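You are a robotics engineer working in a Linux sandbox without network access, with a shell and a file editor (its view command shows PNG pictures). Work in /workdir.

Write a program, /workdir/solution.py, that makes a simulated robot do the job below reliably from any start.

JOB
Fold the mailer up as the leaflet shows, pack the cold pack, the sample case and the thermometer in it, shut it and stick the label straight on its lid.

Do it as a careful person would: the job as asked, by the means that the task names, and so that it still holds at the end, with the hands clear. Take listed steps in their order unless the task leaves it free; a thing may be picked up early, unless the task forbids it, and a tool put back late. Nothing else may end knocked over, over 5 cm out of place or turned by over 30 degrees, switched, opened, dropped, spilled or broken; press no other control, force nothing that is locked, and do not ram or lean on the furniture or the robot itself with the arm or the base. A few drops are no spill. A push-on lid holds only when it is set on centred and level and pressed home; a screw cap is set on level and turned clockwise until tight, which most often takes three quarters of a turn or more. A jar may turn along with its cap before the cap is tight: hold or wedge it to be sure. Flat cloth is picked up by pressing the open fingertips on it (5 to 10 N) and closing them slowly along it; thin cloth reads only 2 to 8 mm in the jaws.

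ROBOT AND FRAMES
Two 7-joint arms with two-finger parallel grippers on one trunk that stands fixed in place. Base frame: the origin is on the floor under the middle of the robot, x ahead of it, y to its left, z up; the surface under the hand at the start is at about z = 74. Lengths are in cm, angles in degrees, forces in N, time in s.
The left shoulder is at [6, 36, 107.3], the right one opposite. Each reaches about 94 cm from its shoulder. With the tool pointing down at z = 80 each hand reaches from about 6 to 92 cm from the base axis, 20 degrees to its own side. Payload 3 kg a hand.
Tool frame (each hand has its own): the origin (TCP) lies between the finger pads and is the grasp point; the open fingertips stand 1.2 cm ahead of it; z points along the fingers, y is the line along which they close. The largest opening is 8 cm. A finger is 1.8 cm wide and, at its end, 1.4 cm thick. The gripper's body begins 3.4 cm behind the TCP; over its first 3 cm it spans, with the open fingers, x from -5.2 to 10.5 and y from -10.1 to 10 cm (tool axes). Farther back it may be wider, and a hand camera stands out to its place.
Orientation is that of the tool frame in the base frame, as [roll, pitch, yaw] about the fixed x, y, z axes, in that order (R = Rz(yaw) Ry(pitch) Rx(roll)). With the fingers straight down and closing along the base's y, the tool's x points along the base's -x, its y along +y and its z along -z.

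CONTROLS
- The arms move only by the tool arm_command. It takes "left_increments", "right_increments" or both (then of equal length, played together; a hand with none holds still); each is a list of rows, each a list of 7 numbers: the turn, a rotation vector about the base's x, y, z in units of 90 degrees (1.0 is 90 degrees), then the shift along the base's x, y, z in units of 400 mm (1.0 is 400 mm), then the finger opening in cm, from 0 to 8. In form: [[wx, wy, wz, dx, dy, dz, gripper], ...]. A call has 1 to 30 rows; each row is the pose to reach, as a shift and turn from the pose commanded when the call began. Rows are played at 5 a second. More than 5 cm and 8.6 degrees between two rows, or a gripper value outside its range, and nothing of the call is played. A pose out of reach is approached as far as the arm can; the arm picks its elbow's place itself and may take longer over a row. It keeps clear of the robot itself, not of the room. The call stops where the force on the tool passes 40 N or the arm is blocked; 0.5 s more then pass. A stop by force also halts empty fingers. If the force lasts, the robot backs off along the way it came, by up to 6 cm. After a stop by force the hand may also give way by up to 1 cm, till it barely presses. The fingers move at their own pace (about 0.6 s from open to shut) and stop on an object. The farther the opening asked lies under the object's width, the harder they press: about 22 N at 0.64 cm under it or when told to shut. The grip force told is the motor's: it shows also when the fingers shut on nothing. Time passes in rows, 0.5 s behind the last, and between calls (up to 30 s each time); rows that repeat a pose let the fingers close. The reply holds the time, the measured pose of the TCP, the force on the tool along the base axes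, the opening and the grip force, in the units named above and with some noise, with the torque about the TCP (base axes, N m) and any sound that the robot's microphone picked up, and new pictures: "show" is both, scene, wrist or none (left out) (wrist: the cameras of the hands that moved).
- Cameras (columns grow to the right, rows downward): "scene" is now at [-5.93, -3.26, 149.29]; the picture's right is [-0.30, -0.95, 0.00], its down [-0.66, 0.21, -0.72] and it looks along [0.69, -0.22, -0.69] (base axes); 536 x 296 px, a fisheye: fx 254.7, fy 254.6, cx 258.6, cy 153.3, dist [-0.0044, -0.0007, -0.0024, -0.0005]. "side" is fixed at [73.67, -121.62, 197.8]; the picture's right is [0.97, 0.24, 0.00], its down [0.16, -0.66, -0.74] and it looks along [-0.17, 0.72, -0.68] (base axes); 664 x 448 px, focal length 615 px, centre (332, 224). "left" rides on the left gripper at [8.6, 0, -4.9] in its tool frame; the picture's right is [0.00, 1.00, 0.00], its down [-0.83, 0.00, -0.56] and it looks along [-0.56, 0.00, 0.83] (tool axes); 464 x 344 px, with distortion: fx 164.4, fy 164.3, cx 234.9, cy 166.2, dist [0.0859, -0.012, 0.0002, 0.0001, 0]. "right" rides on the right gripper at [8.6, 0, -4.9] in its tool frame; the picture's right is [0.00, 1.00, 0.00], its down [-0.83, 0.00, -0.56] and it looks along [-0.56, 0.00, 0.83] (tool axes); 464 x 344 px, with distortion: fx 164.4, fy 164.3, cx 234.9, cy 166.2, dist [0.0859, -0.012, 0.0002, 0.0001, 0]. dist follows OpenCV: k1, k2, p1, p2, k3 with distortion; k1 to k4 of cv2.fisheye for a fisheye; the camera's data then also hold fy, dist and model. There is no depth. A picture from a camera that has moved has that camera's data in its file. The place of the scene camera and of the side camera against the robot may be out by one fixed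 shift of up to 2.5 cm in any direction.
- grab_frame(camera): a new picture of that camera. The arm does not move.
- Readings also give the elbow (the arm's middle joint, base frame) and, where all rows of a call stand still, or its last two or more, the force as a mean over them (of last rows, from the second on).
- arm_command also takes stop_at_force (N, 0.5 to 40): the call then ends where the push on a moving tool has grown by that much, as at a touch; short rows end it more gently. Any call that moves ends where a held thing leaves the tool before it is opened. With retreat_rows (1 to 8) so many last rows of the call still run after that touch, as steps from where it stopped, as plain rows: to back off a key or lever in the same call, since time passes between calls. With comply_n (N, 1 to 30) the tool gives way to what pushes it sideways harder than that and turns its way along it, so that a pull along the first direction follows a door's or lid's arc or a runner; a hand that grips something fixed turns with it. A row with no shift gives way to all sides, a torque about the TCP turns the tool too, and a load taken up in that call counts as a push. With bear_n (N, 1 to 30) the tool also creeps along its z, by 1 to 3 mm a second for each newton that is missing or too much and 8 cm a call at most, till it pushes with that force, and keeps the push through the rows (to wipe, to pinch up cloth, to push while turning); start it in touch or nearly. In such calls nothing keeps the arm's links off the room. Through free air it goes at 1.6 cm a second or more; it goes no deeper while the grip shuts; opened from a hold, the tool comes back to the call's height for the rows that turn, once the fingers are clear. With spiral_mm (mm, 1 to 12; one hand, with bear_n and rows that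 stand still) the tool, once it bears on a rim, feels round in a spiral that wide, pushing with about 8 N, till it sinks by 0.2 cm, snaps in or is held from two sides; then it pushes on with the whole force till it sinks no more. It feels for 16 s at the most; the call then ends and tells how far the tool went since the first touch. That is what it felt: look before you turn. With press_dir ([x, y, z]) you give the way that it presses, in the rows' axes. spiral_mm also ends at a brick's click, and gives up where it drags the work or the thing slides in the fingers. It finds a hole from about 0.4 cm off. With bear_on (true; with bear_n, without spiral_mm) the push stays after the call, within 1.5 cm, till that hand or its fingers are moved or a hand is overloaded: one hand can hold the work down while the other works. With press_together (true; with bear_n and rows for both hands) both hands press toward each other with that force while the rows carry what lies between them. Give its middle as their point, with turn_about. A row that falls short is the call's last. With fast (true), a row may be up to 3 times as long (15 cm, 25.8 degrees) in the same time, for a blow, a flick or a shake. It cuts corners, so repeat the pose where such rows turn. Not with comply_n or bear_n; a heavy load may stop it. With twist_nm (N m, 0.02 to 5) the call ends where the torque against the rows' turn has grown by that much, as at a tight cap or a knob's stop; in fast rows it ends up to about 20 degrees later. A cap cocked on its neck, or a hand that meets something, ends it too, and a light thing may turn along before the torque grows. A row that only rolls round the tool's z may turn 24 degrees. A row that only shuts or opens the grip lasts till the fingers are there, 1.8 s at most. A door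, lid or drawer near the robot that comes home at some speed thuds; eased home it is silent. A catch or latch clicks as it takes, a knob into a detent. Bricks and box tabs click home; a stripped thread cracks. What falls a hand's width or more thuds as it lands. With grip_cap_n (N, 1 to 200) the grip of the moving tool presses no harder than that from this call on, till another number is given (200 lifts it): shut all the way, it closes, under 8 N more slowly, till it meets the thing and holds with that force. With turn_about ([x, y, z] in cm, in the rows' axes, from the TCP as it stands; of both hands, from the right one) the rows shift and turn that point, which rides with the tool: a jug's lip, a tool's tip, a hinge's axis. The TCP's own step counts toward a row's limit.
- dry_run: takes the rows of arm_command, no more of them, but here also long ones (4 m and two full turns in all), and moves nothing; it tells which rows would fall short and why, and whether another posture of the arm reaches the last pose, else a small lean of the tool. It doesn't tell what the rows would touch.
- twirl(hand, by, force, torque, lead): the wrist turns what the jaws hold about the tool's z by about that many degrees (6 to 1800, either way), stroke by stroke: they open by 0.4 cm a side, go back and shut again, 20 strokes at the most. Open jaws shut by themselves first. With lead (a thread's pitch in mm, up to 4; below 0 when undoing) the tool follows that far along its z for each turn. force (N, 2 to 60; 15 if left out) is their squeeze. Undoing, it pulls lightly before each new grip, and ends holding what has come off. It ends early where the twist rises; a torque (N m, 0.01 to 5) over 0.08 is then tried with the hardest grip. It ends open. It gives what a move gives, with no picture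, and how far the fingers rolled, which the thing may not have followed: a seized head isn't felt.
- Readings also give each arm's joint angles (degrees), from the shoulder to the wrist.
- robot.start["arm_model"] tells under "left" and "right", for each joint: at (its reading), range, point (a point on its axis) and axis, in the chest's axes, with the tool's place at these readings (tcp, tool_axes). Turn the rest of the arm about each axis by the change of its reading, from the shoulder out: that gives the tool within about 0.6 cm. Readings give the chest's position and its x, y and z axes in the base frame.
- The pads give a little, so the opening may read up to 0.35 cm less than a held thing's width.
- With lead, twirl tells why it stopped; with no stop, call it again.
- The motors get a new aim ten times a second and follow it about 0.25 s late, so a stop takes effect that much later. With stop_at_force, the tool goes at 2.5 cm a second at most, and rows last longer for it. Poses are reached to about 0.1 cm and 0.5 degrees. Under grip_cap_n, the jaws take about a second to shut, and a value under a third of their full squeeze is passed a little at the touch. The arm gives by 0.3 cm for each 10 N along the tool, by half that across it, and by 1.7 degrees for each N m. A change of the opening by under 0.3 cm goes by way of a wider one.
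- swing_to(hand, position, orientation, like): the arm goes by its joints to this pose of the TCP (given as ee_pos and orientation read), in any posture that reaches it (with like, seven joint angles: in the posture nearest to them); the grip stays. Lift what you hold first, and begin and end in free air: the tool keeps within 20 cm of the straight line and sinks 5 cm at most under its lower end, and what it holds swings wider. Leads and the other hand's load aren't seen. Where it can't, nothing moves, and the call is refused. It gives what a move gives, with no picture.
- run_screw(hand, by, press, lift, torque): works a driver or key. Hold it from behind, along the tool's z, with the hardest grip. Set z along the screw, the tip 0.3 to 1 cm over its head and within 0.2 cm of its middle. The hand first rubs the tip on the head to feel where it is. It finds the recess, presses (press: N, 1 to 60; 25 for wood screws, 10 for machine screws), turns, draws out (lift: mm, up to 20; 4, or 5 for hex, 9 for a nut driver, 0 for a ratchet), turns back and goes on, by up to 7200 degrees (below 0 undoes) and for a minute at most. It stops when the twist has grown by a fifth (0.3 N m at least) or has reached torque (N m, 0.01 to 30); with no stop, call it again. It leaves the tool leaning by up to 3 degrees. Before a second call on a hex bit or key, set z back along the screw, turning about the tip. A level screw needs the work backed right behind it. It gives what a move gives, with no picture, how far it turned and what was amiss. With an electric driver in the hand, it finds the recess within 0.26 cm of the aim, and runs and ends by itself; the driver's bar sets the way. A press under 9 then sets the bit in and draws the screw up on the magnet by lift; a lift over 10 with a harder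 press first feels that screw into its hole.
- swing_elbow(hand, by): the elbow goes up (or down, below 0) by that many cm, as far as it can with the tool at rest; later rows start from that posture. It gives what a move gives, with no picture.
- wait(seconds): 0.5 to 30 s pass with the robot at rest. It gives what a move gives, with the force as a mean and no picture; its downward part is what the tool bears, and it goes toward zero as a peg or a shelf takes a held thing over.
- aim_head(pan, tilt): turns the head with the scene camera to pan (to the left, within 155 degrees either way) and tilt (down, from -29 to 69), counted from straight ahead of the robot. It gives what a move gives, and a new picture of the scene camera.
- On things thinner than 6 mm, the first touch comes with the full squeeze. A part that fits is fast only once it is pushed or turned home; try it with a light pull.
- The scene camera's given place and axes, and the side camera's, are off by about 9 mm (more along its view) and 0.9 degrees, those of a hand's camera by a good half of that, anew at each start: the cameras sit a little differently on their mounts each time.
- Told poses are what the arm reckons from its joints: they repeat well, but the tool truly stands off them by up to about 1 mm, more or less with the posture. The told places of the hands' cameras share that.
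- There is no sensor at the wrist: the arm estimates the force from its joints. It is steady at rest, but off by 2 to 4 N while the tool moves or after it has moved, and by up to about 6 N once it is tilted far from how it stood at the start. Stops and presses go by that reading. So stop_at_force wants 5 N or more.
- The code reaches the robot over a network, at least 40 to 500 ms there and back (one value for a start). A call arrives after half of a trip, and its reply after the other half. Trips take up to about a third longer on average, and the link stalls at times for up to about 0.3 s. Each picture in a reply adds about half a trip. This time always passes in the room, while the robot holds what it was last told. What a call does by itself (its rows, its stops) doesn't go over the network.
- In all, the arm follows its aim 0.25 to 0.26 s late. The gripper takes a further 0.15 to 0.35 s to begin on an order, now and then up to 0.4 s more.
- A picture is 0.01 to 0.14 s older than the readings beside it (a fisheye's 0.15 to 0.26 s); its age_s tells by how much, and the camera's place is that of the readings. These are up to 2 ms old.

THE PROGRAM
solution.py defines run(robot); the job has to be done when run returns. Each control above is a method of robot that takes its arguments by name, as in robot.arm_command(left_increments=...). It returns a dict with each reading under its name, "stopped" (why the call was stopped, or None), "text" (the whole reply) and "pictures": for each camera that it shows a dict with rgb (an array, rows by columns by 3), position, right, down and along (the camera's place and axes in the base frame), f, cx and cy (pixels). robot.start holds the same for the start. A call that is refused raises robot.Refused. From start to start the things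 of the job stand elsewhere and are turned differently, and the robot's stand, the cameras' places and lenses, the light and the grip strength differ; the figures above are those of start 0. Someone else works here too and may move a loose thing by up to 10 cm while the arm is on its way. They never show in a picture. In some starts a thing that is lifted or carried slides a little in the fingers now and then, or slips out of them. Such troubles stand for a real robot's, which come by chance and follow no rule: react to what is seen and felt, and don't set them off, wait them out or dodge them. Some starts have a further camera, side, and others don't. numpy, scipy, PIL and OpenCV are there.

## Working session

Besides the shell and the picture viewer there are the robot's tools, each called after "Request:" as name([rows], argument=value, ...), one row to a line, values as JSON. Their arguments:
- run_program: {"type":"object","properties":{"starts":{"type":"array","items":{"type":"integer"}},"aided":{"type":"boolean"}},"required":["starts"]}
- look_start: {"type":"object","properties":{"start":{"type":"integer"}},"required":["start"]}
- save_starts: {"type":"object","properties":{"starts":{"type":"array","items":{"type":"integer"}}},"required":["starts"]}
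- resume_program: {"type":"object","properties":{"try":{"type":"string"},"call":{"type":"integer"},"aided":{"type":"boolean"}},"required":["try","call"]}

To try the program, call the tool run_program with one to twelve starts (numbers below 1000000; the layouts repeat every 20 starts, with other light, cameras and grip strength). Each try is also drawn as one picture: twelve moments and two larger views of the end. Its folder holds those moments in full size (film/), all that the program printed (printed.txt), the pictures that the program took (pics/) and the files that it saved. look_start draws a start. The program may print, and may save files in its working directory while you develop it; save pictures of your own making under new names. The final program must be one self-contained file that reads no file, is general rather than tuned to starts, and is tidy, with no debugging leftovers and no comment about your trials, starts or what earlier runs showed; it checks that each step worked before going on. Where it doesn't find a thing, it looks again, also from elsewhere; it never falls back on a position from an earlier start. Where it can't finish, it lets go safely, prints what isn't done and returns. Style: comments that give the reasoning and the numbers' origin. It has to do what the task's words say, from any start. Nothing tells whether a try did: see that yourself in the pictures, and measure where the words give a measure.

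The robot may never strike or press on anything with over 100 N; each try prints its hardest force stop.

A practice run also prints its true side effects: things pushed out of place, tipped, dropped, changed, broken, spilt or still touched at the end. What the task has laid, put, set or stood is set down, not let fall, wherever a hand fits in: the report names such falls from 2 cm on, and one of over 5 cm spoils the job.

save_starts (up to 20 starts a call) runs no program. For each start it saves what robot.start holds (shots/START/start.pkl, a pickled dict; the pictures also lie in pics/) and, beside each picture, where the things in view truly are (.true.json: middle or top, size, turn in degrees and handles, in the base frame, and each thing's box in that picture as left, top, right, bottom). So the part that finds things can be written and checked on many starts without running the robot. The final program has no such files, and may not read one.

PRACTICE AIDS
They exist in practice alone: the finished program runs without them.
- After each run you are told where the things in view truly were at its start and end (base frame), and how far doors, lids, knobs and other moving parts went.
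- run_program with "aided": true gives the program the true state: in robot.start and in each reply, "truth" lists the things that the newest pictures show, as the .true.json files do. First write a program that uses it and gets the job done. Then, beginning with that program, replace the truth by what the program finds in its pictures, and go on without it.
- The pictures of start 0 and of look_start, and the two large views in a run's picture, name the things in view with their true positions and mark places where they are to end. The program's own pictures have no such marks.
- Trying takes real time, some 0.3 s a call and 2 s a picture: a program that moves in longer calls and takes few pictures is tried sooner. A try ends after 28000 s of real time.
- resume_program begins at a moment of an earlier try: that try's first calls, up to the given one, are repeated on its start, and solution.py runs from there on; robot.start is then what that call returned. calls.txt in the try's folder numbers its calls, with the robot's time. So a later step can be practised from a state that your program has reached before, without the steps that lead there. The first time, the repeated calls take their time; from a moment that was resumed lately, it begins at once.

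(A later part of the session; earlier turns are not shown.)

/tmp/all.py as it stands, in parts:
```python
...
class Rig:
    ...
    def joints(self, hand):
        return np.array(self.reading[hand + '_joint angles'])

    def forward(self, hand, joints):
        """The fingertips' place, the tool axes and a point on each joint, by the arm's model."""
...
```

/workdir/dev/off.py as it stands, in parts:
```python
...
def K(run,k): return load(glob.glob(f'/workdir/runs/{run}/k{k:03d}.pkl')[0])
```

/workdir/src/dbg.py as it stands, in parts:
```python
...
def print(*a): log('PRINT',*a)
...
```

```bash
cd /workdir; cat src/p7_pack.py src/p8_run.py src/dbg.py; cat dev/mk.py dev/lg.sh dev/tr.sh dev/off.py dev/ed.py
```

```text
# ------------------------------------------------------------------ packing, shutting, labelling

# Per item: the fingertips' height over its foot when it is gripped; in the box its u, the hand's
# lean (which lifts the hand's body over the nearer side wall) and the fingertips' height.
STOWAGE = {'cold pack': (0.45, 4.6, 11, 1.9), 'sample case': (0.45, -4.6, -11, 1.9),
           'thermometer': (0.55, 0, 0, 2.55)}
HAND_RADIUS = 11.5


class Packer(Folder):
    """Does the rest of the job."""

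    def grasp(self, name):
        """The left hand's pose across an item's width, and how near the wall its body comes."""
        options = []
        for camera in (90, -90):
            pose = self.items[name].pose(STOWAGE[name][0] * Z, axes(camera), ITEMS[name][0] + 1.8)
            gap = self.wall - (pose.tip + np.concatenate(hand_shape(0)) @ pose.R.T)[:, 1].max()
            options.append((self.rig.posture('left', pose)[1] + 80 * (gap < 1), pose, gap))
        return min(options, key=lambda option: option[0])[1:]

    def free_spot(self, name, room=99):
        """The nearest spot for an item that the left hand can reach and get its fingers round."""
        for other, frame in self.items.items():
            if other != name:
                room = np.minimum(room, distance_to(GRID, frame, footprint(other)))
        usable = (self.table_top(7) & (GRID_Y < self.wall - HAND_RADIUS - 1) & (GRID_Y > 18)
                  & (abs(GRID_X - 52) < 20))
        cost = (10 * np.maximum(0, np.hypot(*ITEMS[name][:2]) / 2 + 2 - room)
                + np.linalg.norm(GRID - self.items[name].origin, axis=-1))
        return GRID[usable][cost[usable].argmin()]

    def reach_item(self, name, hover):
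        """Brings the left hand over an item, turning it clear of the wall, and looks again."""
        rig, item = self.rig, self.items[name]
        if np.linalg.norm(turn_between(rig.aim['left'].R, hover.R)) > 15:
            self.leave_wall(16)
            tip = [max(hover.tip[0], 38), min(hover.tip[1], self.wall - 17), TABLE_Z + 16]
            rig.swing('left', hover._replace(tip=np.array(tip)))
        rig.move('left', hover._replace(grip=8), rest=2)
        self.see_item(name, rig.look('left'))
        return apart(item, self.items[name], 180) < 3

    def leave_wall(self, height):
        self.rig.rise('left', height)
        self.rig.shift('left', Y * min(0, self.wall - 17 - self.rig.aim['left'].tip[1]))

    def pull_from_wall(self, name):
        """The hand's body doesn't fit over this item: draws it out under the fingertips."""
        item, R = self.items[name], axes(-90, -90, 20)
        if self.reach_item(name, Pose(item.point(9 * Z), R, 8)):
            item, spot = self.items[name], self.free_spot(name)
            self.rig.press('left', Pose(item.point((ITEMS[name][2] + 0.7) * Z), R, 0), 3)
            self.rig.shift('left', spot - item.origin, step=0.3)
            self.rig.rise('left', 9)
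            self.items[name] = Frame(*spot[:2], item.yaw)

    def pick(self, name):
        for _ in range(6):
            pose, gap = self.grasp(name)
            if gap < 1:
                self.pull_from_wall(name)
            elif self.reach_item(name, pose._replace(tip=pose.tip + 9 * Z)):
                pose, gap = self.grasp(name)
                if gap > 0.3 and np.linalg.norm(turn_between(self.rig.aim['left'].R, pose.R)) < 20:
                    self.rig.move('left', pose._replace(tip=pose.tip + 3 * Z), pose, step=1.5)
                    self.rig.grip('left', 0)
                    return self.feel_item(name)
        raise Failed(f'the hand does not get at the {name}')

    def feel_item(self, name):
        if abs(self.rig.opening('left') - ITEMS[name][0]) > 0.5:
            raise Failed(f'the {name} is not in the fingers')

    def make_way(self):
        """Sets aside the items that lie where the blank is going to be turned and folded."""
        place = self.box.place()
        room = distance_to(GRID, self.box, [rect(-5, 5, -16, 0)])
        for step in ('back wall', 'left flap', 'right ears', 'left roll'):
            for place in [place] + self.way(place, step):
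                room = np.minimum(room, distance_to(GRID, Frame(*place), FLAT if step == 'back wall' else FLAPS))
        for name in sorted(self.items, key=lambda name: -self.items[name].origin[1]):
            if room[distance_to(GRID, self.items[name], footprint(name)) < 0.5].min() < 1:
                self.pick(name)
                item, spot = self.items[name], self.free_spot(name, room)
                for by in (3 * Z, spot - item.origin, -2 * Z):   # just over the other items
                    self.rig.shift('left', by, step=1.5)
                self.feel_item(name)
                self.rig.touch('left', 0.95)
                self.rig.grip('left', ITEMS[name][0] + 1.5)
                self.items[name] = Frame(*spot[:2], item.yaw)
                self.leave_wall(12)
        self.rig.home('left')

    def in_box(self, name):
        """Looks down into the box for an item."""
        view = self.rig.look_at('left', self.box.point([0, 0, 2]), self.box.yaw - 90, 22, 34)
        inside = distance_to(GRID, self.box, [rect(-9.5, 9.5, -6, 6)]) < 0
        return (from_above([view], name, 2) * inside).sum() > 0.4 * ITEMS[name][0] * ITEMS[name][1]

    def pack(self, name):
        rig, (_, u, lean, z) = self.rig, STOWAGE[name]
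        self.watch('right')
        self.find_item(name)
        if distance_to(self.items[name].origin, self.box, [rect(-9, 9, -5, 5)]) > 0:
            self.pick(name)
            R = axes(-90, 180, lean)
            self.leave_wall(10)
            for spot in ([-28, -4, 10], [u, -1, 10]):   # it turns at the first, clear of the lid's wing
                self.feel_item(name)
                box = self.approach('left', lambda box: box.pose(spot, R))
            self.feel_item(name)
            rig.move('left', box.pose([u, 0.4, 9], R), box.pose([u, 0.4, z + 2.4], R), step=1.5)
            rig.touch('left', 2.4, 8)
            rig.grip('left', ITEMS[name][0] + 0.45)
            rig.draw_back('left', 9)
            rig.move('left', box.pose([-8, -6, 22], axes(-90), 8))
            if not self.in_box(name):
                raise Failed(f'the {name} is not in the box')
        del self.items[name]

    def take_side(self, hand):
        if self.holder != hand:
            self.let_go()
            self.watch(hand)
            box = self.approach(hand, lambda box: side_pose(box, hand, 4, 7))
            self.rig.move(hand, side_pose(box, hand, 4, 4), side_pose(box, hand, 3))
            self.pinch(hand, side_pose(box, hand), 3 * CARD)
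        self.carry(self.way(self.box.place(), 'box'))
        self.watch(OTHER[hand])

    def fold_wing(self, hand):
        """Pushes a wing round and pinches it nearly flat on the lid; it then stays square."""
        self.take_side(OTHER[hand])
        rig, box = self.rig, self.box
        aside = wing_pose(box, hand, 0, -4, 3)
        aside = aside._replace(tip=aside.tip + 6 * Z)
        rig.swing(hand, aside._replace(tip=aside.tip - 7 * box.R[:, 1]))
        rig.move(hand, aside, wing_pose(box, hand, 0, 1.2, 3), wing_pose(box, hand, 0, 1.2))
        rig.move(hand, *[wing_pose(box, hand, a) for a in (15, 30, 50, 70, 90, 110, 130, 155)], step=0.6)
        rig.move(hand, lid_edge_pose(box, hand, 6.3, -0.45, 1.05), rest=3)
        rig.move(hand, *[wing_pose(box, hand, a) for a in (155, 130, 110, 91)],
                 wing_pose(box, hand, 90, 0, 2), step=0.6)
        rig.move(hand, aside._replace(tip=aside.tip - 7 * box.R[:, 1]))
        self.folds[hand + ' wing'] = 90
        self.check(hand, **{hand + '_wing': 75})

    def fold_tuck(self):
        """Creases the tuck far enough for a finger to get behind it."""
        self.take_side('left')
        rig, box = self.rig, self.box
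        rig.move('right', tuck_pinch_pose(box, 90, 0, 6, 9), tuck_pinch_pose(box, 90, 0, 6))
        if abs(rig.grip('right', 0) - CARD) > 0.2:
            raise Failed('the fingers have missed the tuck')
        rig.move('right', *[tuck_pinch_pose(box, *angles) for angles in
                            ((92, 15), (98, 35), (105, 55), (112, 72), (95, 35))], turn=4)
        rig.grip('right', 3)
        rig.draw_back('right', 6)
        self.folds['tuck'] = 32
        self.check('right', tuck=22)

    def shut_lid(self):
        """One finger on the tuck brings the lid down and steers the tuck in behind the front wall."""
        rig = self.rig
        self.let_go()
        self.watch('left')
        box = self.approach('left', lambda box: box.pose([0, 9, 28], axes(180)))

        def steer(*stages):
            rig.move('left', *[tuck_push_pose(box, *stage) for stage in stages], step=0.6, turn=4)

        def backstop(u, v, z):   # the right hand keeps the box from sliding away under that push
            return box.pose([u, 7.55 + v, 5.3 + z], axes(90, 90, 28), 8)
        steer((95, 33, 1), (95, 38), (93, 52), (90, 68), (87, 86), (82, 97), (72, 106), (62, 110))
        rig.swing('right', backstop(26, 2, 14))
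        rig.move('right', backstop(0, 2.5, 3), backstop(0, 1.5, 0))
        rig.move('right', backstop(0, 0, 0), step=0.5)
        steer((48, 112), (36, 112), (27, 112), (22, 109), (19, 105), (19, 104, 1))
        R = rot(X, 10) @ axes(180, 180, 15)
        rig.move('left', box.pose([0, -8, 14], R))
        rig.move('right', backstop(0, 2.5, 3), backstop(26, 2, 14))
        rig.move('left', *[box.pose([0, 8 - 11.8 * cosd(a), 6.6 + low_corner(R) + 11.8 * sind(a)], R)
                           for a in (34, 20, 10, 4, 0, -1)], step=0.4)
        rig.rise('left', 16)
        self.folds.update(lid=90, tuck=89, back=90)
        self.check('left', lid=84, tuck=75)

    def stick_label(self):
        """Peels the label by its free end, rolls it down from its far end, and presses it on."""
        rig, tilt = self.rig, 42
        self.watch('left')
        self.see_label()

        def hand_on(frame, v, z, turn, grip=0):
            return frame.pose([0, v, z], rot(X, 90 - tilt) @ axes(180 * (turn > 0), 0, turn), grip)

        def on_lid(box):   # as in the leaflet: upright, a little right of the middle
            return Frame(*box.point(1.5 * X)[:2], box.yaw, TABLE_Z + LID_TOP)

        def astride(back, grip, up=0):
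            return hand_on(self.label, -2.35 - back * cosd(tilt), back * sind(tilt) + up, turn, grip)
        # The fingers come from a corner, since the arm can't get straight before the feeder.
        turn = min((45, -45, 60, -60), key=lambda turn: abs(turn) + sum(
            rig.posture('right', hand_on(frame, -3.5, 1, turn))[1] for frame in (self.label, on_lid(self.box))))
        rig.swing('right', astride(6, 5, 8))
        rig.move('right', astride(4, 5), astride(1.2, 5), step=1)
        rig.move('right', astride(1.2, 2.5, 0.2), rest=3)
        rig.move('right', astride(1.2, 0, 0.6), rest=3)
        rig.move('right', *[hand_on(self.label, v, z, turn) for v, z in
                            ((-3.25, 1.8), (-2.95, 2.8), (-2.45, 4.8), (-2.25, 7.8))], step=0.3)
        rig.rise('right', 18)
        lid = on_lid(self.approach('right', lambda box: hand_on(on_lid(box), -1, 9, turn)))
        rig.move('right', *[hand_on(lid, v, z, turn) for v, z in
                            ((-1, 6.3), (-2.15, 5), (-2.95, 3.6), (-3.3, 2.5), (-3.35, 1.8))], step=0.3)
        rig.move('right', hand_on(lid, -2.95, 2.25, turn, 1.2), rest=3)
        rig.move('right', hand_on(lid, -7, 2.25, turn, 1.2), step=0.2)
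        rig.rise('right', 18)
        rig.swing('right', lid.pose([0, 3, 10], axes(-90)))
        for v in (3.6, 1.2, -1.2, -3.6):
            rig.press('right', lid.pose([0, v, 0.7], axes(-90), 2), 4)
            rig.rise('right', 9)
        view = rig.look_at('right', lid.origin, lid.yaw - 90, 25, 26)
        label, share = fit_block(view, 'paper', LABEL, lid, 4)
        if share < 0.6 or abs(wrap(label.yaw - lid.yaw, 180)) > 8:
            raise Failed('the label does not lie straight on the lid')

    def back_off(self):
        """Takes both hands off whatever they touch and parks them."""
        rig = self.rig
        self.let_go()
        for hand in sorted(HANDS, key=lambda hand: -rig.pose(hand).tip[2]):
            rig.sync(hand)
            if rig.aim[hand].tip[2] < TABLE_Z + 24:
                if rig.opening(hand) > rig.aim[hand].grip + 0.1:
                    rig.grip(hand, min(8, rig.opening(hand) + 1.5))
                rig.draw_back(hand, 7)
                rig.rise(hand, 24)
            rig.home(hand)


def run(robot):
    job = Packer(Rig(robot))
    for name, step, *args in steps(job):
        for _ in range(TRIES):
            try:
                step(*args)
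                break
            except (Failed, robot.Refused) as why:
                if _ < TRIES - 1: job.back_off()
        else:
            return


def steps(job):
    return [('find the things', job.survey),
            ('make room for the blank', job.make_way),
            ('fold the front wall', job.lift_front_wall),
            ('fold the back wall', job.fold_back_wall),
            ('fold the left ears', job.fold_left_ears),
            ('raise the left flap', job.raise_left_flap),
            ('bend the right ears', job.bend_right_ears),
            ('lock the left side', job.lock_left_side),
            ('fold the right ears', job.fold_right_ears),
            ('raise the right flap', job.raise_right_flap),
            ('lock the right side', job.lock_right_side),
            *[(f'pack the {name}', job.pack, name) for name in ITEMS],
            ('fold the right wing', job.fold_wing, 'right'),
            ('fold the tuck', job.fold_tuck),
            ('fold the left wing', job.fold_wing, 'left'),
            ('shut the lid', job.shut_lid),
            ('stick the label on', job.stick_label),
            ('take the hands away', job.back_off)]


# ---- development only ----
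import pickle, traceback, builtins, time, base64
def log(*a):
    with open('log.txt','a') as f: f.write(' '.join(map(str,a))+'\n')
def print(*a): log('PRINT',*a)
def fm(a,n=1): return ','.join(f'{x:.{n}f}' for x in np.ravel(a))
TRUTH={}; NEW={}; COUNT=[0,0]; JOB=[]
def short(n): return ''.join(w[0] for w in n.split()).upper()
def tname(n):
    w=n.split()[-1]
    return 'mailer '+{'front':'front wall','back':'back wall','tuck':'tuck flap'}.get(n, n.replace('outer','outer wall').replace('inner','inner wall').replace('top','wall top').replace('wing','lid wing'))
class Spy:
    def __init__(s,r):
        s.r=r; s.start=dict(r.start); s.Refused=r.Refused; s.note(r.start)
        s.start.setdefault('arm_model',AM)
    def note(s,r):
        if r.get('truth'):
            NEW.clear(); NEW.update({t['name']:t for t in r['truth']}); TRUTH.update(NEW)
    def __getattr__(s,n):
        def f(**k):
            COUNT[1]+=1
            r=getattr(s.r,n)(**k); s.note(r)
            if n!='grab_frame':
                extra=[l for l in r['text'].split('\n') if not l.startswith(('clock','left_','right_','chest','head pan','left joints allow','right joints allow','stops so far')) and 'as was asked' not in l]
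                fr=[f for f in traceback.extract_stack() if f.name in vars(Packer) or f.name in vars(Folder) or f.name in vars(Scene)]
                at=' '.join(f'{f.name}:{f.lineno}' for f in fr[-2:])
                if extra: log('   TEXT',COUNT[1],at,' | '.join(extra)[:170])
                F=[np.linalg.norm(r[h+'_contact_force']) for h in HANDS]
                with open('trace.txt','a') as f: f.write(f"{COUNT[1]} {at} "+' '.join(f"{h[0]}:{fm(r[h+'_ee_pos'],2)} f{fm(r[h+'_contact_force'],0)} o{r[h+'_opening']} q{fm(np.array(r[h+'_joint angles'])[2:],0)}" for h in HANDS)+'\n')
            return r
        return f
_init=Rig.__init__
Rig.__init__=lambda s,r:_init(s,Spy(r))
def state(j): return {**{k:(v.place().tolist()+[v.origin[2]] if isinstance(v,Frame) else v) for k,v in vars(j).items() if k not in('rig','items')},'items':{n:f.place() for n,f in j.items.items()},'mount':j.rig.mount,'cast':j.rig.cast,'aim':{h:tuple(p) for h,p in j.rig.aim.items()},'count':list(COUNT)}
_sinit=Folder.__init__
def sinit(s,rig):
    _sinit(s,rig); JOB.append(s)
    if RESUME:
        d=pickle.loads(base64.b64decode(RESUME)); COUNT[:]=d.pop('count')
        rig.mount,rig.cast=d.pop('mount'),d.pop('cast'); rig.aim={h:Pose(*p) for h,p in d.pop('aim').items()}
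        s.items={n:Frame(*p) for n,p in d.pop('items').items()}; s.box=Frame(*d.pop('box')); s.label=Frame(*d.pop('label')); vars(s).update(d)
Folder.__init__=sinit
_look=Rig.look
def look(s,hand):
    NEW.clear(); v=_look(s,hand); COUNT[0]+=1
    r=dict(s.reading); r.update(truth=list(NEW.values()),mount=s.mount,cast=s.cast,hand=hand,state=state(JOB[0]),pictures={hand:r['pictures'][hand]})
    pickle.dump(r,open(f'k{COUNT[0]:03d}.pkl','wb'))
    return v
Rig.look=look
def err(F,n,period=360):
    if n not in NEW: return fm(F.place())
    t=NEW[n]; return fm(F.place(),0)+' err '+fm([*(F.origin[:2]-t['centre'][:2]),wrap(F.yaw-t['yaw'],period)])
_fit=Scene.fit_box; SH=[0]
def fit(s,*a):
    r=_fit(s,*a); SH[0]=max(SH[0],r[1]); return r
Scene.fit_box=fit
_see=Scene.see_box; LAST={}
def see(s,view,*unsure):
    SH[0]=0; ok=_see(s,view,*unsure); out=[]
    for n,a in s.folds.items():
        t=NEW.get(tname(n),{}).get('now')
        if n in unsure or (t is not None and (abs(t-LAST.get(n,0))>4)): out.append(f'{short(n)}={a:.0f}'+('' if t is None else f'/{t:.0f}')); LAST[n]=t or 0
    log(f'  k{COUNT[0]}{view.hand[0]} {SH[0]:.2f}',err(s.box,'mailer'),*out); return ok
Scene.see_box=see
_fb=fit_block
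def fit_block(view,m,*a):
    F,sh=_fb(view,m,*a); log(f'  k{COUNT[0]} {m} {sh:.2f}',err(F,'label' if m=='paper' else [n for n in ITEMS if ITEMS[n]==a[0]][0],180)); return F,sh
_steps=steps
def steps(job):
    def wrapped(i,name,step):
        def f(*a):
            log(f'== {i} {name} call {COUNT[1]} t={job.rig.reading["clock"]:.0f}')
            if i: pickle.dump(state(job),open(f'state{i}_{COUNT[1]}.pkl','wb'))
            try: step(*a)
            except Exception as e:
                log('FAIL',repr(e)[:200],*[f'{f.name}:{f.lineno}' for f in traceback.extract_tb(e.__traceback__)[1:]])
                for c in ('side','scene','left','right'):
                    try: cv2.imwrite(f'fail{COUNT[1]}_{c}.png',job.rig.robot.grab_frame(camera=c)['pictures'][c]['rgb'][:,:,::-1])
                    except Exception: pass
                log('  truth',*[f"{short(n)[1:]}={t['now']:.0f}" for n,t in sorted(TRUTH.items()) if abs(t.get('now',0))>2],TRUTH.get('mailer',{}).get('centre'),TRUTH.get('mailer',{}).get('yaw'))
                raise
            if not i: log('  table',job.edge,job.leaflet,job.wall,job.leaflet_end,'label',fm(job.label.place()),'mount',fm(job.rig.mount['left']),fm(job.rig.mount['right']))
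        return f
    return [(n,wrapped(i,n,s),*a) for i,(n,s,*a) in enumerate(_steps(job))][FIRST:LAST_STEP+1]
def peek(tag,cams=('side','scene'),pat=''):
    r=JOB[0].rig.robot; seen={}
    for c in cams:
        try: cv2.imwrite(f'peek{COUNT[1]}_{c}.png',r.grab_frame(camera=c)['pictures'][c]['rgb'][:,:,::-1]); seen.update(NEW)
        except Exception: pass
    log('  peek',COUNT[1],tag,*[f"{short(n)[1:]}={t['now']:.1f}" for n,t in sorted(seen.items()) if abs(t.get('now',0))>2 and pat in n],seen.get('mailer',{}).get('centre'))
#!/usr/bin/env python3
"""mk.py [last_step] [state file]: dev build"""
import os,sys,glob,base64,re
last=int(sys.argv[1]) if len(sys.argv)>1 else 99; res=None; first=0
if len(sys.argv)>2:
    f=sorted(glob.glob(sys.argv[2]))[0]; res=base64.b64encode(open(f,'rb').read()).decode(); first,call=map(int,re.search(r'state(\d+)_(\d+)',f).groups()); print('resume',f,'call',call)
src=''.join(open(f).read() for f in sorted(glob.glob('/workdir/src/p[0-9]*.py'))+['/workdir/src/am.py','/workdir/src/dbg.py']+['/workdir/src/x.py']*bool(os.environ.get('X')))
open('/workdir/solution.py','w').write(src+f'TRIES={os.environ.get("T",1)}; FIRST={first}; LAST_STEP={last}; RESUME={res!r}\n')
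compile(src,'s','exec')
#!/bin/bash
# lg.sh [grep -v pattern]: logs of the newest call
cd /workdir; n=$(ls runs | tail -1 | cut -d_ -f1); for d in runs/${n}_*; do echo "## $d"; grep -vE "${1:-^$}" $d/log.txt | cut -c1-${W:-210}; done; date +%T
#!/bin/bash
# tr.sh start from to [q]: trace lines of newest call's run for that start
cd /workdir; d=$(ls -d runs/*_start$1* | tail -1); awk -v a=$2 -v b=$3 '$1>=a && $1<=b' $d/trace.txt | sed -E 's/[a-z_]+:([0-9]+) /@\1 /g' | { if [ -z "$4" ]; then sed -E 's/ q[-0-9,]+//g'; else cat; fi; }
"""offline helpers"""
import sys,pickle,glob,os,time
open('/tmp/all.py','w').write(''.join(open(f).read() for f in sorted(glob.glob('/workdir/src/p[0-9]*.py')))); exec(compile(open('/tmp/all.py').read(),'/tmp/all.py','exec'))
exec(open('/workdir/src/am.py').read())
def fm(a,n=1): return ','.join(f'{x:.{n}f}' for x in np.ravel(a))
class Dummy: pass
def load(path,mount=None,cast=None):
    r=pickle.load(open(path,'rb')); d=Dummy(); r.setdefault('arm_model',AM); d.start=r; g=Rig(d)
    g.mount=mount or r.get('mount',g.mount); g.cast=cast or r.get('cast',g.cast)
    v=View(r['pictures'][r['hand']],r['hand'],g); v.T={t['name']:t for t in r['truth']}; v.rig=g; v.r=r
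    return v
def tf(v,n='mailer',z=74): t=v.T[n]; return Frame(*t['centre'][:2],t['yaw'],z)
def show(v,parts=(),k=1,mat=None):
    im=np.clip(v.rgb*(125/v.rgb.mean()),0,255).astype('u1')[:,:,::-1] if mat is None else np.dstack([v.rating[m]*255 for m in mat]).astype('u1')
    im=cv2.resize((im*(.5+.5*v.clear[...,None])).astype('u1'),None,fx=k,fy=k,interpolation=cv2.INTER_CUBIC)
    for p in parts: cv2.polylines(im,[cv2.convexHull((((p+.5)*k-.5)*8).astype('i4'))],True,(0,255,255),1,cv2.LINE_AA,3)
    return im
def mont(ims,c,path='/workdir/pics/m.png'):
    ims=list(ims); ims+=[ims[0]*0]*(-len(ims)%c); cv2.imwrite(path,np.vstack([np.hstack(ims[i:i+c]) for i in range(0,len(ims),c)]))
def job(v):
    d=dict(v.r['state']); j=Packer(v.rig)
    for k in('count','mount','cast','aim'): d.pop(k)
    j.items={n:Frame(*p) for n,p in d.pop('items').items()}
    for k in('box','label'): d[k]=d[k] and Frame(*d[k])
    vars(j).update(d); return j
def K(run,k): return load(glob.glob(f'/workdir/runs/{run}/k{k:03d}.pkl')[0])
"""ed.rep(file, old, new) / ed.cut(file, start, end, new) with checks"""
import glob
def path(n): return glob.glob(f'/workdir/src/{n}*.py')[0]
def rep(n,a,b):
    s=open(path(n)).read(); assert s.count(a)==1,(n,s.count(a),a[:60]); open(path(n),'w').write(s.replace(a,b))
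def cut(n,a,z,b):
    s=open(path(n)).read(); assert s.count(a)==1,(n,s.count(a),a[:60]); i=s.index(a); j=s.index(z,i+1) if z else len(s); open(path(n),'w').write(s[:i]+b+s[j:])
```

```bash
cd /workdir; dev/lg.sh '^  table' | head -230
```

```text
## runs/059_start22
== 0 find the things call 0 t=0
  k9 item 1.00 57,34,-87 err -0.3,0.4,-2.0
  k9 item 1.00 69,26,-28 err 0.1,0.3,0.9
  k9 item 0.96 68,41,-30 err 0.0,0.3,4.7
  k10 paper 0.96 60,-30,-124 err -0.1,0.1,-0.5
== 1 make room for the blank call 34 t=57
  k11 item 0.80 57,34,-85 err -0.3,0.1,0.0
  k12 item 1.00 69,26,-29 err 0.0,0.1,0.3
== 2 fold the front wall call 64 t=110
  k13l 1.00 53,-2,269 err 0.0,-0.1,-0.5
  k14l 0.99 53,-2,269 err -0.0,-0.0,-0.6
  k15l 1.00 53,-2,271 err -0.0,-0.0,0.4 F=45/43
== 3 fold the back wall call 102 t=177
  k16l 1.00 53,-2,271 err 0.0,-0.0,0.5
  k17l 1.00 53,-2,271 err 0.0,-0.0,0.5
  k18l 1.00 46,-1,-90 err -0.1,-0.1,-0.2 F=69/68
  k19l 0.97 46,-1,-90 err -0.0,0.0,-0.1 F=80/80 B=55/55
== 4 fold the left ears call 139 t=252
  k20l 0.97 46,-1,-90 err -0.0,0.0,-0.1
  k21l 0.97 46,-1,-89 err 0.0,0.0,0.6 F=70/69 B=49/46 LFE=89/86 LBE=90/86
== 5 raise the left flap call 152 t=282
  k22l 0.98 46,-1,-90 err 0.0,0.0,0.5
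  k23l 0.96 46,-1,-90 err 0.1,0.1,0.3 F=80/80 LO=43/43
== 6 bend the right ears call 163 t=304
  k24r 0.95 48,10,-90 err -0.0,0.2,0.2 B=53/53
  k25r 0.97 48,10,-90 err -0.1,0.2,0.2 F=71/70 B=57/58 RFE=67/66 RBE=67
== 7 lock the left side call 186 t=356
  k26r 0.98 48,-3,-90 err -0.1,0.2,0.2
  k27l 0.99 48,-3,-90 err -0.1,0.0,-0.1 F=91/91 B=90/91 LO=42 RBE=67/69
   TEXT 204 lock_left_side:1223 roll_flap:1179 stopped in row 17 (left hand): the held thing left the tool; the commanded pose is now the measured one
  k28l 0.66 48,-3,-90 err 6.0,-2.4,10.9 B=88 LO=90 LT=83/38 LI=97/63
  k29l 0.76 48,-3,-90 err 6.0,-2.4,10.9 B=88/60 LO=90 RFE=67/51
  k30l 0.66 48,-3,-90 err 6.0,-2.4,10.9 B=88/60 LO=90
FAIL Failed('the mailer is not clearly in sight') lock_left_side:1225 check:953 watch:944
  truth BW=60 FW=80 LBE=89 LFE=89 LIW=63 LOW=88 LWT=38 RBE=65 RFE=51 [41.9, -0.7, 74.1] -101.0
== 7 lock the left side call 234 t=446
  k31r 0.34 48,-3,-90 err 6.0,-2.4,10.9 F=91/62 LO=90/50
  k32r 0.27 48,-3,-90 err 6.0,-2.4,10.9
  k33r 0.37 48,-3,-90 err 6.0,-2.4,10.9
FAIL Failed('the mailer is not clearly in sight') lock_left_side:1214 hold_for:1029 take_front:984 approach:960 watch:944
  truth BW=60 FW=62 LBE=83 LFE=86 LIW=63 LOW=50 LWT=38 RBE=65 RFE=51 [41.9, -0.7, 74.1] -101.0
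## runs/059_start24
== 0 find the things call 0 t=0
  k9 item 0.97 61,27,25 err 0.0,0.4,-1.3
  k9 item 1.00 43,44,91 err -0.1,-0.0,-0.3
  k9 item 0.93 42,27,-31 err 0.0,-0.0,3.7
  k10 paper 0.96 57,-38,100 err -0.0,0.1,0.4
== 1 make room for the blank call 34 t=57
  k11 item 0.87 42,27,-36 err 0.2,0.0,-0.8
== 2 fold the front wall call 50 t=85
  k12l 0.99 38,-4,248 err 0.1,-0.2,-0.4
  k13l 0.99 38,-4,248 err 0.1,-0.1,-0.2
  k14l 0.99 38,-4,250 err 0.2,-0.1,0.0 F=43/43
== 3 fold the back wall call 90 t=159
  k15l 0.99 38,-4,250 err 0.2,-0.1,-0.0
  k16l 0.99 38,-4,250 err 0.2,-0.1,-0.1
   TEXT 99 hold_for:1029 take_front:997 stopped in row 3 (right hand): the held thing left the tool; the commanded pose is now the measured one
   TEXT 107 hold_for:1030 carry:1022 the left forearm leant on something, up to 22 N | stopped in row 4 (left hand): the arm was blocked (forearm on something outside); the commanded pose is now the measured
FAIL Failed('the arm stopped: stopped in row 4 (left hand): the arm was blocked (forearm on something outside); the commanded pose is now the measured one') fold_back_wall:1115 hold_for:1030 carry:1022 home:568
  truth FW=68 [38.2, -4.4, 74.2] -110.0
   TEXT 112 back_off:1472 let_go:1007 the left forearm leant on something, up to 21 N
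   TEXT 113 back_off:1472 let_go:1008 the left forearm leant on something, up to 30 N
   TEXT 114 back_off:1472 let_go:1009 the left forearm leant on something, up to 39 N | hardest press of base, trunk or arm so far: 38 N
   TEXT 115 back_off:1480 the left forearm leant on something, up to 49 N | hardest press of base, trunk or arm so far: 48 N | stopped in row 3 (left hand): the arm was blocked (forearm on somethi
## runs/059_start25
== 0 find the things call 0 t=0
  k9 item 0.95 47,36,34 err -0.7,0.4,-2.3
  k9 item 1.00 34,32,-100 err -0.6,0.0,0.6
  k9 item 0.97 57,29,20 err -0.5,0.4,1.2
  k10 paper 0.53 61,-25,-82 err 0.1,-0.1,-0.6
  k11 paper 0.95 61,-25,99 err -0.0,-0.1,-0.4
== 1 make room for the blank call 38 t=58
  k12 item 0.86 48,36,37 err -0.4,0.5,1.0
  k13 item 0.91 34,32,-100 err -0.3,0.1,1.4
  k14 item 0.75 57,29,19 err -0.3,0.6,0.5
== 2 fold the front wall call 82 t=126
   TEXT 84 approach:960 watch:940 the left forearm leant on something, up to 33 N | stopped in row 9 (left hand): the arm was blocked (forearm on something outside); the commanded pose is now the measured
FAIL Failed('the arm stopped: stopped in row 9 (left hand): the arm was blocked (forearm on something outside); the commanded pose is now the measured one') lift_front_wall:1057 approach:960 watch:940 look_at:5
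  truth [37.0, -1.4, 74.1] -85.0
   TEXT 89 back_off:1480 the left forearm leant on something, up to 14 N
== 2 fold the front wall call 94 t=142
   TEXT 96 approach:960 watch:940 the left forearm leant on something, up to 33 N | stopped in row 9 (left hand): the arm was blocked (forearm on something outside); the commanded pose is now the measured
FAIL Failed('the arm stopped: stopped in row 9 (left hand): the arm was blocked (forearm on something outside); the commanded pose is now the measured one') lift_front_wall:1057 approach:960 watch:940 look_at:5
  truth [37.0, -1.4, 74.1] -85.0
## runs/059_start29
== 0 find the things call 0 t=0
  k9 item 0.97 74,22,-68 err 0.2,-0.1,0.1
  k9 item 0.97 61,32,-71 err -0.2,0.0,0.1
  k9 item 1.00 43,40,28 err -0.3,-0.3,-3.1
  k10 paper 0.97 50,-41,88 err -0.0,-0.1,0.1
== 1 make room for the blank call 34 t=65
== 2 fold the front wall call 36 t=69
  k11l 0.99 52,-3,275 err -0.1,-0.2,-0.3
  k12l 0.99 52,-3,275 err -0.0,-0.2,-0.4
  k13l 1.00 52,-3,277 err -0.1,-0.1,-0.0 F=41/38
== 3 fold the back wall call 86 t=165
  k14l 1.00 52,-3,277 err -0.1,-0.1,0.1
  k15l 1.00 52,-3,277 err -0.1,-0.1,0.1
  k16l 1.00 48,-3,-90 err -0.1,-0.2,-0.4 F=69/68
  k17l 0.99 48,-3,-90 err -0.0,-0.1,0.1 F=80/80 B=57/57
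== 4 fold the left ears call 121 t=244
  k18l 0.99 48,-3,-90 err -0.1,-0.1,0.1
  k19l 0.99 48,-3,-90 err -0.0,-0.0,0.3 F=70/69 B=51/48 LFE=90/88 LBE=90/87
== 5 raise the left flap call 133 t=274
  k20l 0.98 48,-3,-90 err -0.0,0.0,0.2
  k21l 0.98 48,-3,-90 err -0.0,0.0,-0.2 F=79/79 LO=45/44
== 6 bend the right ears call 145 t=300
  k22r 0.99 48,-1,-90 err -0.1,0.1,0.4 B=54/54
  k23r 0.99 48,-1,-90 err -0.3,0.1,0.3 F=71/70 B=60/62 RFE=67/66 RBE=67
== 7 lock the left side call 169 t=356
  k24r 0.99 48,-1,-90 err -0.2,0.1,0.2
  k25l 0.99 48,-1,-90 err -0.1,0.0,-0.2 F=87/91 B=86/87 LO=44 RBE=67/69
   TEXT 193 lock_left_side:1223 roll_flap:1191 heard: click, click
  k26l 1.00 48,-1,-91 err -0.0,0.1,-0.6 B=87 LO=89 LT=83/81
== 8 fold the right ears call 199 t=425
  k27r 1.00 48,-1,-90 err -0.1,0.0,-0.2 LO=91/90 LI=97/98
  k28r 0.99 48,-1,-90 err -0.1,0.1,-0.2 B=86/88
  k29r 1.00 48,3,-90 err -0.0,0.0,0.2
  k30r 0.98 48,3,-90 err -0.1,-0.0,0.2 RFE=91/90 RBE=91
== 9 raise the right flap call 224 t=478
  k31r 0.98 48,3,-90 err -0.1,0.0,0.2
  k32r 0.98 48,3,-90 err -0.1,-0.0,-0.0 RO=44
== 10 lock the right side call 236 t=505
  k33r 0.98 48,3,-90 err -0.1,0.0,-0.1
   TEXT 242 lock_right_side:1237 roll_flap:1182 stopped in row 3 (right hand): the held thing left the tool; the commanded pose is now the measured one
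  k34r 0.92 48,-3,-90 err -0.2,-0.1,0.4 RO=52
FAIL Failed('the right outer panel stands at 52 degrees only') lock_right_side:1240 check:956
  truth BW=87 FW=89 LBE=90 LFE=90 LIW=98 LOW=90 LWT=81 RBE=86 RFE=89 RIW=62 ROW=89 RWT=55 [48.2, -3.0, 74.1] -90.0
== 10 lock the right side call 271 t=579
  k35r 0.93 48,-3,-89 err -0.2,-0.2,0.5 RT=82/55 RI=97/62
  k36r 0.93 48,-3,-90 err -0.2,-0.2,0.5
  k37r 0.92 48,3,-90 err -0.1,0.0,0.4
   TEXT 289 lock_right_side:1237 roll_flap:1179 stopped in row 4 (right hand): the force on the tool passed its limit at 40 N (the readings are from after the stop); the commanded pose is now the measured one
FAIL Failed('the arm stopped: stopped in row 4 (right hand): the force on the tool passed its limit at 40 N (the readings are from after the stop); the commanded pose is now the measured one') lock_right_side:1
  truth BW=87 FW=90 LBE=90 LFE=90 LIW=98 LOW=90 LWT=81 RBE=89 RFE=87 RIW=20 ROW=51 RWT=95 [48.2, 3.6, 74.2] -89.0
17:43:36
```

```bash
cd /workdir; dev/tr.sh 25 80 90 q; echo; dev/tr.sh 24 104 108 q; ls runs/059_start25 | head -50; cat src/am.py | cut -c1-1500
```

```text
80 @1334 @1288 l:70.97,30.99,87.17 f1,-0,0 o4.71 q1,104,-1,44,-66 r:45.00,-31.02,102.20 f-2,-1,-0 o8.0 q0,151,0,53,7
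81 @1335 l:44.98,30.99,102.17 f1,0,1 o4.71 q1,151,0,52,-64 r:45.04,-31.04,102.18 f-1,-1,-2 o8.0 q0,151,0,53,7
82 @1335 l:44.96,31.00,102.17 f0,1,2 o4.71 q1,151,0,53,7 r:45.01,-31.02,102.20 f-0,-0,-2 o8.0 q0,151,0,53,7
83 @1056 l:44.95,31.00,102.18 f0,-0,3 o4.71 q1,151,0,53,7 r:24.73,-10.58,91.16 f-0,-2,-2 o8.0 q1,169,5,36,-47
84 @960 @940 l:33.60,20.03,99.59 f1,0,0 o8.0 q-3,172,7,40,-31 r:24.75,-10.60,91.15 f1,-1,-1 o8.0 q1,169,5,36,-47
89 @1480 l:44.98,31.29,102.10 f1,1,3 o8.0 q-19,156,2,44,-50 r:24.77,-10.56,91.15 f1,-0,-1 o8.0 q1,169,5,36,-46
90 @1480 l:45.02,31.03,102.15 f1,1,0 o8.0 q0,151,-0,53,8 r:24.77,-10.57,91.15 f1,-0,-0 o8.0 q1,169,5,36,-47

104 @1029 @1000 l:32.89,13.79,99.17 f0,2,-0 o8.01 q-2,170,10,34,-35 r:28.21,-8.38,78.16 f-0,-1,-0 o0.94 q5,155,-105,18,79
105 @1001 @970 l:32.89,13.79,99.17 f0,3,-0 o8.01 q-2,170,10,34,-35 r:28.27,-8.33,78.35 f-1,-1,6 o0.28 q5,155,-105,18,78
106 @1001 @971 l:32.89,13.79,99.17 f-0,2,-0 o8.01 q-2,170,10,34,-35 r:28.23,-8.32,78.36 f-0,-0,3 o0.28 q5,155,-104,18,78
107 @1030 @1022 l:37.55,20.54,100.23 f1,1,0 o8.01 q-11,167,6,38,-47 r:28.18,-8.34,78.35 f-2,-3,7 o0.28 q5,155,-104,18,78
calls.txt
fail84_side.png
fail85_scene.png
fail86_left.png
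fail87_right.png
fail96_side.png
fail97_scene.png
fail98_left.png
fail99_right.png
film
film.png
k001.pkl
k002.pkl
k003.pkl
k004.pkl
k005.pkl
k006.pkl
k007.pkl
k008.pkl
k009.pkl
k010.pkl
k011.pkl
k012.pkl
k013.pkl
k014.pkl
log.txt
pics
printed.txt
solution.py
state1_38.pkl
state2_82.pkl
state2_94.pkl
trace.txt
AM={'left': {'at': [2.63, -17.04, 1.8, 144.47, 0.67, 52.55, 4.0], 'range': [[-164.0, 164.0], [-99.0, 99.0], [-164.0, 164.0], [6.0, 174.0], [-164.0, 164.0], [-33.0, 179.0], [-209.0, 119.0]], 'point': [[6.0, 36.0, 0.0], [6.0, 36.0, 0.0], [-3.25, 36.43, 30.21], [4.61, 35.8, 32.63], [40.03, 33.27, 15.84], [40.03, 33.27, 15.84], [48.81, 32.66, 5.14]], 'axis': [[0.0, 0.0, -1.0], [0.0459, 0.9989, 0.0], [0.2928, -0.0135, -0.9561], [0.0759, 0.9971, 0.0092], [-0.7922, 0.0547, 0.6079], [0.0688, 0.9976, -0.0001], [-0.0002, 0.0001, 1.0]], 'slides': [False, False, False, False, False, False, False], 'tcp': [48.81, 32.66, -4.86], 'tool_axes': [[-1.0, -0.001, -0.0002], [-0.001, 1.0, -0.0001], [0.0002, -0.0001, -1.0]]}, 'right': {'at': [20.7, 3.23, 4.89, 118.0, -0.36, 58.77, 25.74], 'range': [[-164.0, 164.0], [-99.0, 99.0], [-164.0, 164.0], [6.0, 174.0], [-164.0, 164.0], [-33.0, 179.0], [-209.0, 119.0]], 'point': [[6.0, -36.0, 0.0], [6.0, -36.0, 0.0], [7.67, -35.37, 31.55], [15.09, -31.81, 31.09], [48.54, -15.73, 18.24], [48.54, -15.73, 18.24], [56.47, -11.9, 7.54]], 'axis': [[0.0, 0.0, 1.0], [-0.3535, 0.9354, 0.0], [0.0527, 0.0199, 0.9984], [-0.4319, 0.9019, 0.0048], [0.7702, 0.3716, -0.5184], [-0.4349, 0.9005, -0.0006], [0.0005, -0.0005, -1.0]], 'slides': [False, False, False, False, False, False, False], 'tcp': [56.48, -11.91, -2.46], 'tool_axes': [[-1.0, -0.0007, -0.0005], [-0.0007, 1.0, -0.0005], [0.0005, -0.0005, -1.0]]}}
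```

```bash
cd /workdir; cat dev/mont.py; python3 dev/mont.py pics/m.png 2 1 0 runs/059_start25/fail84_{side,scene}.png runs/059_start24/fail107_{side,scene}.png 2>&1 | tail -2; ls runs/059_start2[45]/fail*
```

```text
import sys
from PIL import Image
def mont(files,out,cols=3,scale=1.0,rot=0):
    ims=[Image.open(f).convert('RGB') for f in files]
    ims=[i.rotate(rot).resize((int(i.width*scale),int(i.height*scale)),Image.LANCZOS) for i in ims]
    w=max(i.width for i in ims);h=max(i.height for i in ims)
    W=Image.new('RGB',(w*min(cols,len(ims)),h*((len(ims)+cols-1)//cols)))
    for k,i in enumerate(ims): W.paste(i,((k%cols)*w,(k//cols)*h))
    W.save(out)
if __name__=='__main__':
    mont(sys.argv[5:],sys.argv[1],int(sys.argv[2]),float(sys.argv[3]),int(sys.argv[4]))
    fp = builtins.open(filename, "rb")
FileNotFoundError: [Errno 2] No such file or directory: 'runs/059_start25/fail84_scene.png'
runs/059_start24/fail107_side.png
runs/059_start24/fail108_scene.png
runs/059_start24/fail109_left.png
runs/059_start24/fail110_right.png
runs/059_start25/fail84_side.png
runs/059_start25/fail85_scene.png
runs/059_start25/fail86_left.png
runs/059_start25/fail87_right.png
runs/059_start25/fail96_side.png
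runs/059_start25/fail97_scene.png
runs/059_start25/fail98_left.png
runs/059_start25/fail99_right.png
```

```bash
cd /workdir; python3 dev/mont.py pics/m.png 2 1 0 runs/059_start25/fail84_side.png runs/059_start24/fail107_side.png; cat > dev/v.py <<'E'
from off import *
for run,k in (('059_start24',16),('059_start24',14),('059_start24',12),('059_start25',14)):
    v=K(run,k); r=v.r
    print(run,k,r['left_ee_pos'],r['left_joint angles'],r['left_elbow'],r['state']['wall'], r['chest position'],r['head pan, tilt'])
    print(np.round(v.rig.forward('left',v.rig.joints('left'))[2],1).tolist())
E
cd dev; python3 v.py; grep -n "^8[3-5]" ../runs/059_start25/calls.txt | cut -c1-300
```

```text
059_start24 16 [32.9, 13.78, 99.18] [39.4, -36.1, -1.5, 169.5, 10.4, 33.7, -34.9] [-3.11, 43.69, 137.71] 53.5 [-0.02, 0.01, 107.31] [-3.0, 54.2]
[[6.0, 36.0, 107.3], [6.0, 36.0, 107.3], [-8.4, 47.8, 132.8], [-3.1, 43.8, 137.7], [23.1, 22.8, 117.3], [23.1, 22.8, 117.3], [31.7, 16.1, 108.8]]
059_start24 14 [32.63, 13.88, 99.17] [39.4, -36.8, -1.4, 169.9, 10.4, 33.9, -34.8] [-3.41, 43.99, 137.49] 53.5 [-0.02, 0.01, 107.31] [-3.0, 54.2]
[[6.0, 36.0, 107.3], [6.0, 36.0, 107.3], [-8.6, 48.0, 132.6], [-3.4, 44.0, 137.6], [22.8, 22.9, 117.3], [22.8, 22.9, 117.3], [31.5, 16.2, 108.9]]
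059_start24 12 [32.55, 13.91, 99.15] [39.9, -37.0, -2.0, 170.2, 9.6, 33.8, -34.0] [-3.41, 44.2, 137.51] 53.5 [-0.02, 0.01, 107.31] [-3.0, 54.2]
[[6.0, 36.0, 107.3], [6.0, 36.0, 107.3], [-8.6, 48.2, 132.5], [-3.4, 44.2, 137.5], [22.8, 23.0, 117.2], [22.8, 23.0, 117.2], [31.4, 16.3, 108.8]]
059_start25 14 [57.19, 29.03, 84.74] [6.5, 17.0, 1.1, 134.1, -0.7, 28.9, -61.7] [23.0, 33.9, 135.1] 53.5 [0.0, 0.0, 107.3] [4.1, 45.4]
[[6.0, 36.0, 107.3], [6.0, 36.0, 107.3], [15.2, 35.0, 137.5], [23.0, 33.9, 135.1], [48.5, 30.4, 105.5], [48.5, 30.4, 105.5], [57.2, 29.1, 94.8]]
83:83 128.6 s swing_to
84:84 130.9 s arm_command
85:85 131.0 s grab_frame
```

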